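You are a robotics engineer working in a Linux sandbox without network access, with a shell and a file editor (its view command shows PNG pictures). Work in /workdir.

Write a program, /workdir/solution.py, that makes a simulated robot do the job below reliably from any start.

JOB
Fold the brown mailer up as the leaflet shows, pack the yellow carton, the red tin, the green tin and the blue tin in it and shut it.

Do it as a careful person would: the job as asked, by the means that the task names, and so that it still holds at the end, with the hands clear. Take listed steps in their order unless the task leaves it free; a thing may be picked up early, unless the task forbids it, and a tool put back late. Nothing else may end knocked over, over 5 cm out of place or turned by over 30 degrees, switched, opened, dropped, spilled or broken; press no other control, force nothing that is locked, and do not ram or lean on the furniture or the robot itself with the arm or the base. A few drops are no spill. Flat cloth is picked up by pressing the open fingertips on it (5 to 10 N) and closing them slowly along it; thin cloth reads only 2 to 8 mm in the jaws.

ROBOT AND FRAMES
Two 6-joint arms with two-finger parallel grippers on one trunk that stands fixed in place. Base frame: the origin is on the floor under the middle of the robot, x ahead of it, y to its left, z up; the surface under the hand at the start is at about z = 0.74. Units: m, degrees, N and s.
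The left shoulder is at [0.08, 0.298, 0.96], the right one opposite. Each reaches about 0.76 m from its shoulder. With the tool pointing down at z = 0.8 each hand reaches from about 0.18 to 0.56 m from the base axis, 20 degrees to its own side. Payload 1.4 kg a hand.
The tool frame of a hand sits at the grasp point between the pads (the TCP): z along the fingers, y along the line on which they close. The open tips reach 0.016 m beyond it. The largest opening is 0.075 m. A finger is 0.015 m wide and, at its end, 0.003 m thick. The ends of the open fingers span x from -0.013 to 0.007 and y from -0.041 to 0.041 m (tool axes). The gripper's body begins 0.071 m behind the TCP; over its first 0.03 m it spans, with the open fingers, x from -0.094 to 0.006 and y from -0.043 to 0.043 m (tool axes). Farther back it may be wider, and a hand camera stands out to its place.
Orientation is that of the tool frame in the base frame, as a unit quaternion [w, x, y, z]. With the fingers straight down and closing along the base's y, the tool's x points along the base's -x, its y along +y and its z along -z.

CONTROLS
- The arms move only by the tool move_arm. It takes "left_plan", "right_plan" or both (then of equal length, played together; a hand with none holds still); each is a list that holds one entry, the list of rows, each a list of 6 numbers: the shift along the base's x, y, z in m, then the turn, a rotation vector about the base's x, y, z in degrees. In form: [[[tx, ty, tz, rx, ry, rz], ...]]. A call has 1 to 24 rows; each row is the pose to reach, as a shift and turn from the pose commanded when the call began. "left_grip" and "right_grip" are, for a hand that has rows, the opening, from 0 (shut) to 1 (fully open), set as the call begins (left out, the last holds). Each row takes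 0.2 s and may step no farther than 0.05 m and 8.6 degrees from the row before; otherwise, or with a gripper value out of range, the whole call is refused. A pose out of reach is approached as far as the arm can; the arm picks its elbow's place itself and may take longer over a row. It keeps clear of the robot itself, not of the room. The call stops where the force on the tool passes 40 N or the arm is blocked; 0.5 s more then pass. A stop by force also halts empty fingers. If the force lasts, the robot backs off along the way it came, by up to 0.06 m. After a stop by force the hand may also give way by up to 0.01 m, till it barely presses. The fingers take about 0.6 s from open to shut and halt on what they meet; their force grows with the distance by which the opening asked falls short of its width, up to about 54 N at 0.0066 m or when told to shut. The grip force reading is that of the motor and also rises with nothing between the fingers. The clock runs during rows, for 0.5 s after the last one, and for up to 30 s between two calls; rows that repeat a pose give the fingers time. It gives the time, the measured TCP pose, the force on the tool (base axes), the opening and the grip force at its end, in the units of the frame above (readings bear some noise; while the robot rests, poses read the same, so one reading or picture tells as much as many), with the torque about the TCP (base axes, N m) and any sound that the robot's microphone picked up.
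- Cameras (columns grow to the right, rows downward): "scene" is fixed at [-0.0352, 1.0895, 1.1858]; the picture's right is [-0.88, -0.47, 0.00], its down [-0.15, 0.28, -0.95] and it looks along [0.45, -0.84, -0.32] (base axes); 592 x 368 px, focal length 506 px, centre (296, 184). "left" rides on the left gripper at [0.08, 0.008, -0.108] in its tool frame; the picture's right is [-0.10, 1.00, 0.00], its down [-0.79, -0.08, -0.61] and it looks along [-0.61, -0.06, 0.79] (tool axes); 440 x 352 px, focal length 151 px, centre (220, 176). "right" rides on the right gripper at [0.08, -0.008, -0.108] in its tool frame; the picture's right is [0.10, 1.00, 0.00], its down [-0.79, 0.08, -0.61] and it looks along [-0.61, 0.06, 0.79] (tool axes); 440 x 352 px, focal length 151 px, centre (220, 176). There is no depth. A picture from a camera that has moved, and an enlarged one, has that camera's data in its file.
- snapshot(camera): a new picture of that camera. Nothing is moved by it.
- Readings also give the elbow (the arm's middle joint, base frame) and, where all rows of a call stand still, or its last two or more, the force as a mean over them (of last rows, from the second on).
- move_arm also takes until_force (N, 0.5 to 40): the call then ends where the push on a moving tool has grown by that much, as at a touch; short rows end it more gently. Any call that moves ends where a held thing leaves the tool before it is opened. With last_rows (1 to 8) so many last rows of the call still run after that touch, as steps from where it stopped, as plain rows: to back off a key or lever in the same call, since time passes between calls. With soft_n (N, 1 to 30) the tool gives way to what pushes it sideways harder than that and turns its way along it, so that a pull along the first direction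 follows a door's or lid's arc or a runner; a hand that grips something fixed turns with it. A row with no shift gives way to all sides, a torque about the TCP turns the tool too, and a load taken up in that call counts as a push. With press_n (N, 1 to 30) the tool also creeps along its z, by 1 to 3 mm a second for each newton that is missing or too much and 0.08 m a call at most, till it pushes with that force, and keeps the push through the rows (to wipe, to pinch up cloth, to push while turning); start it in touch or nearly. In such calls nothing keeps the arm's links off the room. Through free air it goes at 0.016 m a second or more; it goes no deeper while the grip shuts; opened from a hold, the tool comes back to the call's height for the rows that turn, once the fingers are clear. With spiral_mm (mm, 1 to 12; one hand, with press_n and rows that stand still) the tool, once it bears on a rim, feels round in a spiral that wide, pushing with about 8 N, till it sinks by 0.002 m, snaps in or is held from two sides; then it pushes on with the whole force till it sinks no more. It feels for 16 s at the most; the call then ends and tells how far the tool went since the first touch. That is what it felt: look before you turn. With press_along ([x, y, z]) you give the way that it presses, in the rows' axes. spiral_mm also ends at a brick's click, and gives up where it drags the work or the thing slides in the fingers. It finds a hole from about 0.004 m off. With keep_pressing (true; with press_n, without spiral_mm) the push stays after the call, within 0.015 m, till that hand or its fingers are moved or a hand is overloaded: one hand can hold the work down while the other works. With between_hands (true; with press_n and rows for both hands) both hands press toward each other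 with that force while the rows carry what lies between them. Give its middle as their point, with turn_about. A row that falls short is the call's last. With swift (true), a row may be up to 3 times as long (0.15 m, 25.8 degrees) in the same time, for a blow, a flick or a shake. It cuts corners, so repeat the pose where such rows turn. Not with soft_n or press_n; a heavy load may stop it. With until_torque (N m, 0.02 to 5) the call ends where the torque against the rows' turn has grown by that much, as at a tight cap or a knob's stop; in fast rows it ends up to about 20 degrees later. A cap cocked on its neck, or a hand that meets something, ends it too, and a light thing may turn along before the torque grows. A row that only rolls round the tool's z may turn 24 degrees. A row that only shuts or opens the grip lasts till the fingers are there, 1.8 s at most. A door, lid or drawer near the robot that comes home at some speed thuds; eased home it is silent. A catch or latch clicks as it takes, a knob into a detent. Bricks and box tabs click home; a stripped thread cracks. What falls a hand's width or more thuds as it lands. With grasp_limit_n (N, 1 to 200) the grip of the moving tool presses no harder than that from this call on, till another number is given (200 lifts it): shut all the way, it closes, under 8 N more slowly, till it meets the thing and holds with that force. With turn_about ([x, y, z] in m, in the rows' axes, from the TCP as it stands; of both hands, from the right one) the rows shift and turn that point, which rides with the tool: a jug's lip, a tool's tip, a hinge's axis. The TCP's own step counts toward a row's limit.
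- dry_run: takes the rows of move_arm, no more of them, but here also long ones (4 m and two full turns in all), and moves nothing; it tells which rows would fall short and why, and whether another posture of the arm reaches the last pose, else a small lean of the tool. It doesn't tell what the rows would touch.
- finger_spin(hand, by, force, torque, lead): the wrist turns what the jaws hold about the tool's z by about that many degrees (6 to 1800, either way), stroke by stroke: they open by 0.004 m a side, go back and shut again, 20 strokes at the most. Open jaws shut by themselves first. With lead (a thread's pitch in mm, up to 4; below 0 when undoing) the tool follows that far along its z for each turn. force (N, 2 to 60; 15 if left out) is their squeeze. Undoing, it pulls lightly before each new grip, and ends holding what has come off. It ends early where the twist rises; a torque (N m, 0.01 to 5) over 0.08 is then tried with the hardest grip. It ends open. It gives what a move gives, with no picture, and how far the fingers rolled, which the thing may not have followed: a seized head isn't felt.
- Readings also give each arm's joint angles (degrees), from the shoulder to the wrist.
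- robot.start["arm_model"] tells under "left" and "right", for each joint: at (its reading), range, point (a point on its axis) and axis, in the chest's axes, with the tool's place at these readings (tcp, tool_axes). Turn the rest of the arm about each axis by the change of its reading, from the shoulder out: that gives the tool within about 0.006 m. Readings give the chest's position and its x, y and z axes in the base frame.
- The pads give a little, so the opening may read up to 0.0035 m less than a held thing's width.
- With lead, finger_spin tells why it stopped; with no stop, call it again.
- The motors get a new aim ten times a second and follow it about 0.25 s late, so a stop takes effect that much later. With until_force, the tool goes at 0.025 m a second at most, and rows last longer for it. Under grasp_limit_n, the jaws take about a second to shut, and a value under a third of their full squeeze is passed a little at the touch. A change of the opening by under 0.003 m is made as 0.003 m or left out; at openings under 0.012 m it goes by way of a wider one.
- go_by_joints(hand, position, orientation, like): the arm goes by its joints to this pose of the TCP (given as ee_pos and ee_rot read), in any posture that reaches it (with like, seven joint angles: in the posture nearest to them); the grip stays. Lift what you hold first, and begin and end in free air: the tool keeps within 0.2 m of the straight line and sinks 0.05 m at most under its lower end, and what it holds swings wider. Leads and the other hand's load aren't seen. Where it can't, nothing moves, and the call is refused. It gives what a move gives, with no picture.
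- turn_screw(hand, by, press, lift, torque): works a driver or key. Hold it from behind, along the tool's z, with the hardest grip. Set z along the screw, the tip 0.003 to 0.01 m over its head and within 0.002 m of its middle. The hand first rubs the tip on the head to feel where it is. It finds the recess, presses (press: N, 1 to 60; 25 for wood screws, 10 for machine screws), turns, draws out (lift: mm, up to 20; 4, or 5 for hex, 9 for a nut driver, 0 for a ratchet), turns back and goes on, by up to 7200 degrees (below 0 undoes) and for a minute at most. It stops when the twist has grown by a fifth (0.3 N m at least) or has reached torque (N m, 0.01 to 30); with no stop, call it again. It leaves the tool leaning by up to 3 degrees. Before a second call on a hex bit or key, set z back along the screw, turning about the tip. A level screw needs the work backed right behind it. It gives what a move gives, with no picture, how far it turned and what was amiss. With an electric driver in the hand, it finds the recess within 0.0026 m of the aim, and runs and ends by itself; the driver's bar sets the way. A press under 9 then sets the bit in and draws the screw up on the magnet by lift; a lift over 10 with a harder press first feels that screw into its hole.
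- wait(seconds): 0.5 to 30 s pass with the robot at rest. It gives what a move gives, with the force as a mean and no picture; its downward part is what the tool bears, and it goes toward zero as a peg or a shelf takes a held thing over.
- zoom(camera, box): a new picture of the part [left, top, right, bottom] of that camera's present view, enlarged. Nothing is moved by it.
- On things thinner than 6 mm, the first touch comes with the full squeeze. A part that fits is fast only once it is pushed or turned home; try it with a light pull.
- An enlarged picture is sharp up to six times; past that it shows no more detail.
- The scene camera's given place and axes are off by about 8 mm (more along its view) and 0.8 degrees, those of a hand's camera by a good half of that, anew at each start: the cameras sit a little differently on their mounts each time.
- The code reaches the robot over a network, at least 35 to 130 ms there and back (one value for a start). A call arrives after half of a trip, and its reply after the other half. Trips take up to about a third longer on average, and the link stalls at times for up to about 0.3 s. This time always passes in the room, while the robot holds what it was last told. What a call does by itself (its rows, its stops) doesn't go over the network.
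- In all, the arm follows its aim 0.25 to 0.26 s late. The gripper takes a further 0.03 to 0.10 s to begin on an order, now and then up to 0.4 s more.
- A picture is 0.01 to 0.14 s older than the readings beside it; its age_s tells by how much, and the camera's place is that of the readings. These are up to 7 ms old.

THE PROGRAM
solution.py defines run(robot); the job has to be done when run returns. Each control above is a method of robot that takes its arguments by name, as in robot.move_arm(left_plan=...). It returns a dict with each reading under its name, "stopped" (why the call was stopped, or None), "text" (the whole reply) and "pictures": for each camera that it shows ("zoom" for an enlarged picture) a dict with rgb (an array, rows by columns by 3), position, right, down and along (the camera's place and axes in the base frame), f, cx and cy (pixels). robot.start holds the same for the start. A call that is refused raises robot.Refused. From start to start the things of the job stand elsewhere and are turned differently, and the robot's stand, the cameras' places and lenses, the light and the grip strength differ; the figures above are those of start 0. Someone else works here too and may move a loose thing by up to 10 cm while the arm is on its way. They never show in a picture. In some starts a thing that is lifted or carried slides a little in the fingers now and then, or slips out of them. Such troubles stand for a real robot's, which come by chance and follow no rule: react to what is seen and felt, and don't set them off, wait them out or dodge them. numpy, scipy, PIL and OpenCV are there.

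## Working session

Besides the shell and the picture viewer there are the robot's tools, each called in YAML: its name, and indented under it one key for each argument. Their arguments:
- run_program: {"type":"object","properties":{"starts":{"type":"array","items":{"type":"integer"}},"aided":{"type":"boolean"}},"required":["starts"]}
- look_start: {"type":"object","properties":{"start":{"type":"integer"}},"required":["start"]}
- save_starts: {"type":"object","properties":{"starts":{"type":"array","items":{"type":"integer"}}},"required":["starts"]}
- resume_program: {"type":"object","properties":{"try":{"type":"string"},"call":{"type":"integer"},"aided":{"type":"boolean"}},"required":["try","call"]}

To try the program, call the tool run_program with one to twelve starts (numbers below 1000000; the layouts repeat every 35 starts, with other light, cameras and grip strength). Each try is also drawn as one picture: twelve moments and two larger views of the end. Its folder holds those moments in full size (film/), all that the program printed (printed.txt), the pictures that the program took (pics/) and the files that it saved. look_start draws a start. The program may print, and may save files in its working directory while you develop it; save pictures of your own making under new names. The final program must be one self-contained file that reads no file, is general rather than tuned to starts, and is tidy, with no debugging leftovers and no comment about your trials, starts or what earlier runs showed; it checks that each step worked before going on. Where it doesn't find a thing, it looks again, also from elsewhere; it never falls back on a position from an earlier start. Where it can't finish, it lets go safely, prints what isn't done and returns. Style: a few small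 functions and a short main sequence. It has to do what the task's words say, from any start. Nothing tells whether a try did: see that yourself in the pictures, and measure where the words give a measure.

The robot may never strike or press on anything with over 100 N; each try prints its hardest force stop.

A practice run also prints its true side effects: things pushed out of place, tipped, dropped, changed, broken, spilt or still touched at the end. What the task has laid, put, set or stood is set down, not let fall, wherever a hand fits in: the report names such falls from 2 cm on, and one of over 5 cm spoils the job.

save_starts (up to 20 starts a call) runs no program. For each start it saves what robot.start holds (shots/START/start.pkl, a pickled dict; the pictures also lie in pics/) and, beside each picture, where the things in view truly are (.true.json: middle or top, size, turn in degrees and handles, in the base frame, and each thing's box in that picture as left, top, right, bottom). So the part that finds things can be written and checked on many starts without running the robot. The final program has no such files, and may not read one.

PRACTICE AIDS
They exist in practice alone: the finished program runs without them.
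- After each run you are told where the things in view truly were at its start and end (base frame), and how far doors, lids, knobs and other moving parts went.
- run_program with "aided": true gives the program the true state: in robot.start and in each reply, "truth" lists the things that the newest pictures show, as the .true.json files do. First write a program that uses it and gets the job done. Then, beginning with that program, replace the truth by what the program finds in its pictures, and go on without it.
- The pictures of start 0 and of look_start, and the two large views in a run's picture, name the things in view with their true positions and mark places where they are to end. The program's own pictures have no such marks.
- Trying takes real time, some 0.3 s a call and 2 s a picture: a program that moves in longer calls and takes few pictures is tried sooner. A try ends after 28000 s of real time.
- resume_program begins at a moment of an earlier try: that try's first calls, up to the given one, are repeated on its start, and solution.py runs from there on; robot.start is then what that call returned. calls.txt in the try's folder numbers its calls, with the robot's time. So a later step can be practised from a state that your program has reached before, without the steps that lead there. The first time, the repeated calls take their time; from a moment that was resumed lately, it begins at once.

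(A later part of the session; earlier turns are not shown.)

```bash
cd /workdir && ls -la . src dev && wc -l src/*.py dev/*.py && cat dev/mk.sh
```

```text
.:
total 120
drwxr-xr-x  9 agent agent  4096 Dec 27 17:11 .
drwxr-xr-x 22 root  root   4096 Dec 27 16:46 ..
drwxr-xr-x  2 agent agent  4096 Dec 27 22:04 __pycache__
drwxr-xr-x  2 agent agent  4096 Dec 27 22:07 dev
drwxr-xr-x  2 agent agent  4096 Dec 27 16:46 pics
drwxr-xr-x 77 agent agent  4096 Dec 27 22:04 runs
drwxr-xr-x 22 agent agent  4096 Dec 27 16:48 shots
-rw-r--r--  1 agent agent 86012 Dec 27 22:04 solution.py
drwxr-xr-x  2 agent agent  4096 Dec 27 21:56 src
drwxr-xr-x  3 agent agent  4096 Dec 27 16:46 start0

dev:
total 176
drwxr-xr-x 2 agent agent  4096 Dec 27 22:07 .
drwxr-xr-x 9 agent agent  4096 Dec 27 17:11 ..
-rw-r--r-- 1 agent agent   878 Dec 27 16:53 an.py
-rw-r--r-- 1 agent agent  3657 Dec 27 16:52 base.py
-rw-r--r-- 1 agent agent  1187 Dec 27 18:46 colors.py
-rw-r--r-- 1 agent agent   503 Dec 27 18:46 colors2.py
-rw-r--r-- 1 agent agent   935 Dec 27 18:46 crops.py
-rw-r--r-- 1 agent agent  1215 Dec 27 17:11 e1.py
-rw-r--r-- 1 agent agent  1089 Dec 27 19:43 e10.py
-rw-r--r-- 1 agent agent  2928 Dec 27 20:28 e11.py
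-rw-r--r-- 1 agent agent  2005 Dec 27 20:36 e12.py
-rw-r--r-- 1 agent agent  1817 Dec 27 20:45 e13.py
-rw-r--r-- 1 agent agent   957 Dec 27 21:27 e14.py
-rw-r--r-- 1 agent agent   592 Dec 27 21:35 e15.py
-rw-r--r-- 1 agent agent   430 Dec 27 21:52 e16.py
-rw-r--r-- 1 agent agent   755 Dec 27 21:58 e17.py
-rw-r--r-- 1 agent agent   865 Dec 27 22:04 e18.py
-rw-r--r-- 1 agent agent  2680 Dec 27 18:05 e2.py
-rw-r--r-- 1 agent agent  2283 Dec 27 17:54 e3.py
-rw-r--r-- 1 agent agent  2762 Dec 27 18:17 e4.py
-rw-r--r-- 1 agent agent  1086 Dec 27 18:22 e5.py
-rw-r--r-- 1 agent agent   903 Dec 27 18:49 e6.py
-rw-r--r-- 1 agent agent  1602 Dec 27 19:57 e7.py
-rw-r--r-- 1 agent agent   328 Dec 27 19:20 e8.py
-rw-r--r-- 1 agent agent  1155 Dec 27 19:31 e9.py
-rw-r--r-- 1 agent agent  2835 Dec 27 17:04 flat.py
-rw-r--r-- 1 agent agent  1744 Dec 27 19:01 fr.py
-rw-r--r-- 1 agent agent  1431 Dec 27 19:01 fr2.py
-rw-r--r-- 1 agent agent  8187 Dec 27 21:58 harness.py
-rw-r--r-- 1 agent agent 19864 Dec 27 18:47 layouts.pkl
-rw-r--r-- 1 agent agent  1263 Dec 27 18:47 layouts.py
-rw-r--r-- 1 agent agent  2117 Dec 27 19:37 lib.py
-rwxr-xr-x 1 agent agent   123 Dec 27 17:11 mk.sh
-rw-r--r-- 1 agent agent  1538 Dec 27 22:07 plan_map.py
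-rw-r--r-- 1 agent agent  3479 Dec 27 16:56 rig0.py
-rw-r--r-- 1 agent agent  1146 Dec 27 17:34 sheet.py
-rw-r--r-- 1 agent agent  1119 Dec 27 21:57 t.py
-rw-r--r-- 1 agent agent   645 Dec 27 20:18 t2.py
-rw-r--r-- 1 agent agent   636 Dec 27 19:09 tr.py

src:
total 108
drwxr-xr-x 2 agent agent  4096 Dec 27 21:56 .
drwxr-xr-x 9 agent agent  4096 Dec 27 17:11 ..
-rw-r--r-- 1 agent agent  5658 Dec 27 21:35 10_geometry.py
-rw-r--r-- 1 agent agent  5337 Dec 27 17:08 20_mailer.py
-rw-r--r-- 1 agent agent 11561 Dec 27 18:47 30_vision.py
-rw-r--r-- 1 agent agent  5466 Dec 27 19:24 40_arm.py
-rw-r--r-- 1 agent agent  9221 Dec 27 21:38 50_cell.py
-rw-r--r-- 1 agent agent  5713 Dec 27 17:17 60_calibrate.py
-rw-r--r-- 1 agent agent  8444 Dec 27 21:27 70_strokes.py
-rw-r--r-- 1 agent agent  5477 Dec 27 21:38 75_goods.py
-rw-r--r-- 1 agent agent 16624 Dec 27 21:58 80_folding.py
-rw-r--r-- 1 agent agent  3459 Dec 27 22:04 85_closing.py
   177 src/10_geometry.py
   113 src/20_mailer.py
   215 src/30_vision.py
   124 src/40_arm.py
   178 src/50_cell.py
   113 src/60_calibrate.py
   166 src/70_strokes.py
   112 src/75_goods.py
   305 src/80_folding.py
    59 src/85_closing.py
    19 dev/an.py
   117 dev/base.py
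    23 dev/colors.py
     9 dev/colors2.py
    17 dev/crops.py
    20 dev/e1.py
    18 dev/e10.py
    42 dev/e11.py
    33 dev/e12.py
    27 dev/e13.py
    15 dev/e14.py
     8 dev/e15.py
     8 dev/e16.py
    12 dev/e17.py
    17 dev/e18.py
    42 dev/e2.py
    33 dev/e3.py
    42 dev/e4.py
    19 dev/e5.py
    15 dev/e6.py
    23 dev/e7.py
     8 dev/e8.py
    20 dev/e9.py
    35 dev/flat.py
    35 dev/fr.py
    32 dev/fr2.py
   142 dev/harness.py
    18 dev/layouts.py
    34 dev/lib.py
    20 dev/plan_map.py
    65 dev/rig0.py
    18 dev/sheet.py
    20 dev/t.py
     8 dev/t2.py
    10 dev/tr.py
  2586 total
#!/bin/bash
cd /workdir; cat src/[1-8]*.py dev/harness.py dev/${1:-e1}.py > solution.py; python3 -m py_compile solution.py
```

```bash
cd /workdir && cat src/10_geometry.py src/20_mailer.py
```

```text
import itertools

import cv2
import numpy as np
from scipy.ndimage import map_coordinates
from scipy.optimize import least_squares
from scipy.spatial.transform import Rotation

SIDE = {'left': 1, 'right': -1}
OTHER = {'left': 'right', 'right': 'left'}
TABLE = 0.74
X, Y, Z = np.eye(3)


class Failed(Exception):
    """A step could not be done."""


# ---------------------------------------------------------------- geometry

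def unit(v):
    v = np.asarray(v, float)
    return v / np.maximum(np.linalg.norm(v, axis=-1, keepdims=True), 1e-12)


def dot(a, b):
    return (a * b).sum(-1)


def sind(deg):
    return np.sin(np.radians(deg))


def cosd(deg):
    return np.cos(np.radians(deg))


def angle(y, x):
    return np.degrees(np.arctan2(y, x))


def rot(axis, deg):
    return Rotation.from_rotvec(unit(axis) * np.radians(deg)).as_matrix()


def rotvec(R):
    return Rotation.from_matrix(R).as_rotvec(degrees=True)


def pose(p=(0, 0, 0), R=np.eye(3)):
    p, R = np.asarray(p, float), np.asarray(R, float)
    T = np.zeros(np.broadcast_shapes(p.shape[:-1], R.shape[:-2]) + (4, 4))
    T[..., :3, :3], T[..., :3, 3], T[..., 3, 3] = R, p, 1
    return T


def small(x):
    """A pose from a shift in mm and a rotation vector in degrees."""
    return pose(np.asarray(x[:3]) / 1000, cv2.Rodrigues(np.radians(np.asarray(x[3:6], float)))[0])


def inv(T):
    R = np.swapaxes(T[..., :3, :3], -1, -2)
    return pose(-(R @ T[..., :3, 3:])[..., 0], R)


def apply(T, points):
    return np.asarray(points, float) @ T[:3, :3].T + T[:3, 3]


def turn_about(point, axis, deg):
    R = cv2.Rodrigues(unit(axis) * np.radians(deg))[0]
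    return pose(point - R @ point, R)


def offset(A, B):
    """Shift (m) and turn (degrees) that lead from pose A to pose B."""
    return np.r_[B[:3, 3] - A[:3, 3], rotvec(B[:3, :3] @ A[:3, :3].T)]


def shifted(A, step):
    return pose(A[:3, 3] + step[:3], cv2.Rodrigues(np.radians(step[3:]))[0] @ A[:3, :3])


def distance(A, B):
    step = offset(A, B)
    return np.linalg.norm(step[:3]), np.linalg.norm(step[3:])


def distance_on_table(A, B):
    step = offset(A, B)
    return np.hypot(*step[:2]), step[5]


def moved(poses, shift):
    return pose(shift) @ poses


def blend(A, B, share):
    return shifted(A, offset(A, B) * share)


def in_steps(rows, shift, turn):
    """Rows of poses (one for each hand) that lead from the first of these rows through the others in short steps."""
    steps = []
    for last, row in zip(rows, rows[1:]):
        count = int(np.max([np.divide(distance(A, B), (shift, turn)) for A, B in zip(last, row)])) + 1
        steps += [[blend(A, B, (i + 1) / count) for A, B in zip(last, row)] for i in range(count)]
    return np.array(steps)


def on_table(x, y, yaw):
    return pose([x, y, TABLE], rot(Z, yaw))


def axes(z, x_hint):
    z = unit(z)
    x = unit(x_hint - z * dot(z, x_hint)[..., None])
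    return np.stack([x, np.cross(z, x), z], -1)


def leaning(lean, toward, spin=0):
    """Fingers down, with the hand leaning toward a compass angle; without spin, one finger lies over the other."""
    back = cosd(toward) * X + sind(toward) * Y
    return axes(-sind(lean) * back - cosd(lean) * Z, np.cross(Z, back)) @ rot(Z, spin)


DOWN = axes(-Z, -X)


# ---------------------------------------------------------------- arm kinematics

UPPER_ARM, FOREARM, FOREARM_BEND, WRIST_LINK = 0.264, 0.2522, 13.78, 0.074
WRIST = np.array([-0.0441, 0, -0.1665])
JOINT_RANGE = np.array([[-148, 173], [-88, 118], [30, 175], [-88, 88], [2, 178], [-118, 118]], float)


def arm_plane(side, swing):
    heading = -side * swing[..., None]
    return cosd(heading) * X + sind(heading) * Y, cosd(heading) * Y - sind(heading) * X


def forward(side, q):
    """Tool pose, and shoulder, elbow, wrist joint and wrist centre, for joint angles q."""
    out, across = arm_plane(side, q[..., 0])
    pitch = np.cumsum(q[..., 1:4], -1) - [0, FOREARM_BEND, 0]
    links = [sind(pitch[..., i, None]) * out + cosd(pitch[..., i, None]) * Z for i in range(3)]
    joints = [np.array([0.06, 0.3 * side, 0.96]) + 0.02 * out]
    for link, length in zip(links, (UPPER_ARM, FOREARM, WRIST_LINK)):
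        joints.append(joints[-1] + length * link)
    z = sind(q[..., 4, None]) * links[2] - side * cosd(q[..., 4, None]) * across
    level = np.cross(across, links[2])
    R = axes(z, cosd(q[..., 5, None]) * level - side * sind(q[..., 5, None]) * np.cross(z, level))
    return pose(joints[-1] - R @ WRIST, R), np.stack(joints, -2)


def inverse(side, T):
    """Joint angles for tool poses T; out of reach shows as an elbow angle below its range."""
    x, z = T[..., :3, 0], T[..., :3, 2]
    wrist = T[..., :3, 3] + T[..., :3, :3] @ WRIST - [0.06, 0.3 * side, 0.96]
    swing = -side * angle(wrist[..., 1], wrist[..., 0])
    out, across = arm_plane(side, np.asarray(swing))
    link = unit(z - across * dot(z, across)[..., None])
    level = np.cross(across, link)
    joint = wrist - WRIST_LINK * link - 0.02 * out
    bend = (dot(joint, joint) - UPPER_ARM ** 2 - FOREARM ** 2) / (2 * UPPER_ARM * FOREARM)
    elbow = np.degrees(np.arccos(np.clip(bend, -1, 1)))
    lift = angle(dot(joint, out), joint[..., 2]) - angle(FOREARM * sind(elbow), UPPER_ARM + FOREARM * cosd(elbow))
    elbow = elbow + FOREARM_BEND
    pitch = angle(dot(link, out), link[..., 2]) % 360
    return np.stack([swing, lift, elbow, pitch - lift - elbow, angle(dot(z, link), -side * dot(z, across)),
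                     angle(-side * dot(x, np.cross(z, level)), dot(x, level))], -1)


def joint_room(q):
    """Degrees left to the nearest joint limit."""
    return np.minimum(q - JOINT_RANGE[:, 0], JOINT_RANGE[:, 1] - q).min(-1)


# ---------------------------------------------------------------- the mailer as a tree of hinged panels

CARD = 0.0028


class Panel:
    """A convex piece of the flat blank (mm; x runs from front to lid, y to the left), hinged along its first edge."""

    def __init__(self, parent, outline, creases=(0,), mirror=(1, 1)):
        self.parent, self.creases = parent, creases
        self.outline = np.c_[np.array(outline) * mirror / 1000, np.full(len(outline), CARD / 2)]
        self.edges = np.roll(self.outline, -1, 0) - self.outline
        normals = unit(np.cross(self.edges, Z))
        self.normals = normals * np.sign(dot(normals, self.outline - self.outline.mean(0)))[:, None]
        self.hinge = self.outline[:2].mean(0)
        self.out = -self.normals[0]
        self.axis = np.cross(self.out, Z)

    def beyond(self, points):
        """How far points of the flat blank lie outside the outline (negative within)."""
        return (points @ self.normals.T - dot(self.normals, self.outline)).max(-1)


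def blank():
    wall = [(64, -100), (64, 100), (128.6, 100), (128.6, -100)]
    ear = [(127.3, 100), (66.8, 100), (67.5, 157), (70, 160.3), (111.5, 160.3), (125.5, 134)]
    tuck = [(253.3, -88), (253.3, 88), (296, 88), (308.5, 82.5), (313.8, 70), (313.8, -70), (308.5, -82.5), (296, -88)]
    wing = [(248.7, 91.6), (130.5, 91.6), (140, 114.6), (160, 133.6), (185, 148.4), (229, 148.4)]
    panels = {
        'base': Panel(None, [(-64, -103.2), (-64, 103.2), (64, 103.2), (64, -103.2)], (0, 1, 2, 3)),
        'front': Panel('base', wall, (0, 1, 3), (-1, 1)),
        'back': Panel('base', wall, (0, 1, 2, 3)),
        'lid': Panel('back', [(128.6, -91.6), (128.6, 91.6), (253.3, 91.6), (253.3, -91.6)], (0, 1, 2, 3)),
        'tuck': Panel('lid', tuck)}
    for name, s in SIDE.items():
        panels.update({
            name + ' front ear': Panel('front', ear, mirror=(-1, s)),
            name + ' back ear': Panel('back', ear, mirror=(1, s)),
            name + ' wing': Panel('lid', wing, mirror=(1, s)),
            name + ' outer': Panel('base', [(-65.3, 103.2), (65.3, 103.2), (65.3, 168.3), (-65.3, 168.3)], (0, 2), (1, s)),
            name + ' top': Panel(name + ' outer', [(-62, 168.3), (62, 168.3), (62, 175.2), (-62, 175.2)], (0, 2), (1, s)),
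            name + ' inner': Panel(name + ' top', [(-61.7, 175.2), (61.7, 175.2), (58.8, 238.5), (-58.8, 238.5)],
                                   mirror=(1, s))})
    return panels


PANELS = blank()
HINGES = list(PANELS)[1:]


def lineage(name):
    return [name] + lineage(PANELS[name].parent) if name != 'base' else []


class Mailer:
    """Where the mailer stands and how far each crease is folded (degrees)."""

    def __init__(self, place, angles=None):
        self.place = place
        self.angles = dict.fromkeys(HINGES, 0.0) | (angles or {})
        self.frames = {'base': place}
        for name in HINGES:
            panel = PANELS[name]
            self.frames[name] = self.frames[panel.parent] @ turn_about(panel.hinge, panel.axis, self.angles[name])

    def folded(self, angles):
        return Mailer(self.place, self.angles | angles)

    def point(self, name, along, out, above=0.0):
        """A point of a panel: along its hinge, out from it, and above its inner face."""
        panel = PANELS[name]
        return apply(self.frames[name], panel.hinge + along * np.abs(panel.axis) + out * panel.out + above * Z)

    def way(self, name, vector):
        return self.frames[name][:3, :3] @ vector

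    def clearance(self, points, names=PANELS):
        """Distance from the points to the nearest of these panels."""
        least = np.full(points.shape[:-1], np.inf)
        for name in names:
            local = apply(inv(self.frames[name]), points)
            least = np.minimum(least, np.hypot(np.maximum(PANELS[name].beyond(local), 0), local[..., 2] - CARD / 2))
        return least - CARD / 2

    def hits(self, eye, points):
        """For each panel, where rays from the eye meet it: 1 at the given points, infinite for a miss."""
        shares = []
        for name, panel in PANELS.items():
            back = inv(self.frames[name])
            start, ray = apply(back, eye), (points - eye) @ back[:3, :3].T
            share = (CARD / 2 - start[2]) / (ray[:, 2] + 1e-12)
            shares.append(np.where((share > 0) & (panel.beyond(start + share[:, None] * ray) < 0), share, np.inf))
        return np.array(shares).T


def edge_samples():
    """Points along all panel edges: panel number, place, outward normal, and whether the edge is a crease."""
    rows = []
    for number, panel in enumerate(PANELS.values()):
        for i, (start, edge, normal) in enumerate(zip(panel.outline, panel.edges, panel.normals)):
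            length = np.linalg.norm(edge)
            for step in np.arange(0.004, length - 0.003, 0.004):
                p = start + edge * step / length
                notch, tab = p[0] < -0.128 and abs(p[1]) < 0.013, abs(p[1]) > 0.238 and 0.019 < abs(p[0]) < 0.05
                if not notch and not tab:
                    rows.append((number, p, normal, i in panel.creases))
    return [np.array(column) for column in zip(*rows)]


EDGE_PANEL, EDGE_POINT, EDGE_NORMAL, EDGE_CREASE = edge_samples()
CARRIES = np.array([[hinge in lineage(name) for hinge in HINGES] for name in PANELS])
```

```bash
cd /workdir && cat src/30_vision.py
```

```text
# ---------------------------------------------------------------- seeing the mailer

def stated_pose(picture):
    R = Rotation.from_matrix(np.array([picture['right'], picture['down'], picture['along']]).T).as_matrix()
    return pose(picture['position'], R)


class View:
    """A picture, the best guess of its camera's pose, and the doubt of that guess (mm, degrees)."""

    def __init__(self, picture, camera=None, doubt=(15, 4)):
        self.guess = self.camera = stated_pose(picture) if camera is None else camera
        self.doubt = np.repeat(doubt, 3)
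        self.f, self.centre = picture['f'], np.array([picture['cx'], picture['cy']]) - 0.5
        self.rgb = cv2.GaussianBlur(picture['rgb'].astype(np.float32), (0, 0), 0.7)
        red, _, blue = np.moveaxis(self.rgb, -1, 0)
        self.warmth = (red - blue) / (red + blue + 10)
        self.tone = red - 0.5 * blue

    def project(self, points):
        local = apply(inv(self.camera), points)
        return self.f * local[..., :2] / np.maximum(local[..., 2:], 1e-3) + self.centre

    def rays(self, pixels):
        flat = (np.asarray(pixels, float) - self.centre) / self.f
        return np.concatenate([flat, np.ones_like(flat[..., :1])], -1) @ self.camera[:3, :3].T

    def on_level(self, pixels, height):
        rays = self.rays(pixels)
        return self.camera[:3, 3] + rays * (height - self.camera[2, 3]) / np.minimum(rays[..., 2:], -1e-3)

    @staticmethod
    def sample(image, pixels, outside=np.nan):
        return map_coordinates(image, [pixels[..., 1], pixels[..., 0]], order=1, cval=outside)


def outline_in(view, mailer):
    """The mailer's edge points that stand against the background in this view, with their normals in the picture."""
    frames, eye = np.array(list(mailer.frames.values()))[EDGE_PANEL], view.camera[:3, 3]
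    points = (frames[:, :3, :3] @ EDGE_POINT[..., None])[..., 0] + frames[:, :3, 3]
    out, face = (frames[:, :3, :3] @ EDGE_NORMAL[..., None])[..., 0], frames[:, :3, 2]
    across = unit(np.cross(np.cross(out, face), points - eye))
    across *= np.sign(dot(across, out))[:, None]
    points = points + CARD / 2 * np.where(EDGE_CREASE[:, None], across, face * np.sign(dot(face, eye - points))[:, None])
    pixels = view.project(points)
    good = (apply(inv(view.camera), points)[:, 2] > 0.03) & np.isfinite(view.sample(view.tone, pixels))
    good[good] = np.isinf(mailer.hits(eye, (points + 0.002 * across)[good]).min(1))
    good[good] = np.isfinite(mailer.hits(eye, (points - 0.004 * across)[good]).min(1))
    along = unit(view.project(points + 0.001 * np.cross(out, face)) - pixels)
    normals = along[:, ::-1] * [1, -1]
    normals *= np.sign(dot(normals, view.project(points + 0.001 * across) - pixels))[:, None]
    return points[good], normals[good], EDGE_PANEL[good]


def edge_misses(view, points, normals, reach):
    """How far along its normal the edge of the card lies from each point (pixels; not a number where none shows)."""
    steps = np.linspace(-reach, reach, 61)
    line = view.project(points)[:, None] + steps[:, None] * normals[:, None]

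    def read(image, shift):
        return view.sample(image, line + shift * normals[:, None])

    card_ends = (read(view.warmth, -3) > 0.1) & (read(view.warmth, 4) < -0.06)
    drop = np.nan_to_num(np.where(card_ends, read(view.tone, -1) - read(view.tone, 1), 0))
    best = (drop * (1 - 0.3 * (steps / reach) ** 2)).argmax(1)
    return np.where((drop.max(1) > 10) & (best > 0) & (best < 60), steps[best], np.nan)


def edge_rows(view, mailer, reach):
    """Misses of the outline, and how they change with the mailer's place, its creases and the camera's pose."""
    points, normals, panels = outline_in(view, mailer)
    misses = edge_misses(view, points, normals, reach)
    points, normals, panels, misses = (a[np.isfinite(misses)] for a in (points, normals, panels, misses))
    local = apply(inv(view.camera), points)
    pull = np.c_[normals, -dot(normals, local[:, :2]) / local[:, 2]] * view.f / local[:, 2:] @ view.camera[:3, :3].T

    def turning(centre, axis):
        return np.radians(dot(pull, np.cross(axis, points - centre)))

    columns = [pull[:, 0] / 1000, pull[:, 1] / 1000, turning(mailer.place[:3, 3], Z)]
    columns += [turning(mailer.point(name, 0, 0), mailer.way(name, PANELS[name].axis)) * CARRIES[panels, i]
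                for i, name in enumerate(HINGES)]
    camera = np.c_[-pull / 1000, np.array([-turning(view.camera[:3, 3], axis) for axis in (X, Y, Z)]).T]
    return misses, np.array(columns).T, camera


def fit_mailer(views, guess, loose=None, slide=(5, 2), reaches=(16, 16, 10, 10, 6, 4, 3, 3)):
    """Fit the mailer and the cameras to the edges in the views.

    loose gives the doubt of crease angles (degrees), slide that of the place (mm, degrees).
    Returns the mailer, with the doubt that is left and the number of edge points that agree.
    """
    doubt = np.r_[slide[0], slide[0], slide[1], [(loose or {}).get(name, 0.01) for name in HINGES],
                  np.ravel([view.doubt for view in views])]
    own, x, mailer = 3 + len(HINGES), np.zeros(len(doubt)), guess
    for reach in reaches:
        firmness, push, agree = np.diag(doubt ** -2.0), -x / doubt ** 2, 0
        for i, view in enumerate(views):
            misses, shape, camera = edge_rows(view, mailer, reach)
            rows = np.zeros((len(misses), len(x)))
            rows[:, :own], rows[:, own + 6 * i:own + 6 * i + 6] = shape, camera
            scatter, step = max(reach / 4, 0.6), np.zeros(len(x))
            for _ in range(4):
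                weights = 0.3 / (scatter ** 2 + (misses - rows @ step) ** 2)
                step = np.linalg.solve(np.diag(doubt ** -2.0) + rows.T * weights @ rows, rows.T @ (weights * misses))
            firmness, push = firmness + rows.T * weights @ rows, push + rows.T @ (weights * misses)
            agree += (np.abs(misses) < 1).sum()
        x += np.linalg.solve(firmness, push)
        mailer = Mailer(shifted(guess.place, np.r_[x[:2] / 1000, 0, 0, 0, x[2]]),
                        {name: guess.angles[name] + change for name, change in zip(HINGES, x[3:])})
        for view, change in zip(views, x[own:].reshape(-1, 6)):
            view.camera = shifted(view.guess, np.r_[change[:3] / 1000, change[3:]])
    left = np.sqrt(np.diag(np.linalg.inv(firmness)))
    mailer.doubt, mailer.agree = dict(zip(['x', 'y', 'yaw'] + HINGES, left)), agree
    return mailer


CELL = 0.005
GRID = np.stack(np.meshgrid(np.arange(-0.3, 1.3, CELL), np.arange(-0.9, 1.0, CELL), TABLE, indexing='ij'), -1)[:, :, 0]


def around(reach):
    span = np.arange(-reach, reach + 1) * CELL
    return np.stack(np.meshgrid(span, span, 0, indexing='ij'), -1)[:, :, 0]


def match_shape(evidence, shape, yaws):
    """The place on the table at which a shape best matches a map of it, and the share that matches."""
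    half, found = len(shape) // 2, (-np.inf,)
    for yaw in yaws:
        turned = cv2.warpAffine(shape.astype(np.float32), cv2.getRotationMatrix2D((half, half), float(yaw), 1), shape.shape)
        _, score, _, (j, i) = cv2.minMaxLoc(cv2.matchTemplate(evidence.astype(np.float32), turned, cv2.TM_CCORR))
        found = max(found, (score, *GRID[i + half, j + half, :2], yaw))
    return on_table(*found[1:]), found[0] / np.abs(shape).sum()


def find_blank(views, yaws=np.arange(-180, 180, 4)):
    """Rough place of the flat blank: the best match of its shape with brown on blue in the views."""
    warmths = [view.sample(view.warmth, view.project(GRID), 0) for view in views]
    beyond = np.min([panel.beyond(around(68)) for panel in PANELS.values()], 0)
    place, share = match_shape(sum((warmth > 0.14) * 1.0 - (warmth < -0.1) for warmth in warmths),
                               np.where(beyond < 0.001, 1, np.where(beyond < 0.04, -1, 0)), yaws)
    return Mailer(place), share


# ---------------------------------------------------------------- seeing the leaflet and the goods

LEAFLET_WIDTH, LEAFLET_HEIGHT, LEAFLET_LEAN = 0.425, 0.27, 0.13
GOODS = {'yellow carton': (0.075, 0.04, 0.022), 'red tin': (0.048, 0.048, 0.02),
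         'green tin': (0.048, 0.048, 0.02), 'blue tin': (0.048, 0.048, 0.02)}
COMPASS = np.array([(cosd(a), sind(a)) for a in range(0, 360, 15)])


def find_leaflet(view):
    """The pose of the leaflet's lower right corner, from where its white foot meets the blue table."""
    pixels = view.project(GRID)
    warmth, light = view.sample(view.warmth, pixels, np.nan), view.sample(view.rgb[..., 0], pixels, 0)
    table = (warmth < -0.07) & (light > 20)
    paper = (np.abs(warmth - 0.03) < 0.1) & (light > 1.5 * np.median(light[table]))
    x, y, _ = np.moveaxis(around(60), -1, 0)
    strip = (np.abs(x) < 0.018) & (np.abs(y) < LEAFLET_WIDTH / 2 + 0.05)
    shape = strip * np.where((x > 0) & (np.abs(y) < LEAFLET_WIDTH / 2), 1.0, -1.0) * np.where(y < -0.16, 3, 1)
    place, _ = match_shape((paper * 1.0 - table) * (GRID[..., 0] < 0.8) * (GRID[..., 1] > 0), shape, np.arange(-50, 51, 2))
    return place @ pose(-LEAFLET_WIDTH / 2 * Y)


class Item:
    """One of the goods, with the pose of the middle of its foot."""

    def __init__(self, name, place):
        self.name, self.place, self.size, self.round = name, place, np.array(GOODS[name]), 'tin' in name

    def coloured(self):
        """Corners of the coloured part: all of the carton, or the lid of a tin."""
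        rim = COMPASS if self.round else [(1, 1), (1, -1), (-1, -1), (-1, 1)]
        return np.array([(x / 2, y / 2, z) for x, y in rim for z in (0.6 * self.round, 0.97)]) * self.size

    def distance(self, points):
        local = apply(inv(self.place), points)
        beyond = np.abs(local - self.size * Z / 2) - self.size / 2
        if self.round:
            beyond[..., 0] = beyond[..., 1] = (np.hypot(local[..., 0], local[..., 1]) - self.size[0] / 2) / 2 ** 0.5
        return np.linalg.norm(np.maximum(beyond, 0), axis=-1)


def colour_mask(view, name):
    red, green, blue = np.moveaxis(np.log(view.rgb + 8), -1, 0)
    red, blue = red - green, blue - green
    return {'yellow': (blue < -0.62) & (red < 0.35), 'red': (red > 0.48) & (blue > -0.35),
            'green': (red < -0.33) & (blue < -0.05), 'blue': (blue > 0.35) & (red < -0.1)}[name.split()[0]]


def find_item(view, name, height=TABLE):
    """The item that best fits a patch of its colour in the view, and how well (m); None where there is no such patch."""
    mask = colour_mask(view, name)
    count, labels = cv2.connectedComponents(cv2.dilate(mask.astype(np.uint8), np.ones((9, 9))))
    sizes = np.bincount(labels[mask], minlength=count)
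    corners, fits = Item(name, np.eye(4)).coloured(), []
    for label in [label for label in np.argsort(-sizes)[:2] if sizes[label] >= 12]:
        pixels = np.argwhere(mask & (labels == label))[:, ::-1]
        extent, start = (pixels @ COMPASS.T).max(0) + 0.4, view.on_level(pixels.mean(0), height + 0.015)
        scale = apply(inv(view.camera), start)[2] / view.f

        def place(x):
            return pose([start[0] + x[0] / 1000, start[1] + x[1] / 1000, height], rot(Z, x[2]))

        def misses(x):
            return np.r_[((view.project(apply(place(x), corners)) @ COMPASS.T).max(0) - extent) * scale * 1000, x[2] * 1e-4]

        for yaw in (0,) if 'tin' in name else (0, 45, 90, 135):
            fit = least_squares(misses, [0, 0, yaw], loss='soft_l1', f_scale=1.5, max_nfev=20)
            fits.append((np.abs(fit.fun).mean() / 1000 + scale / 2, Item(name, place(fit.x))))
    return min(fits, key=lambda fit: fit[0])[::-1] if fits else (None, np.inf)
```

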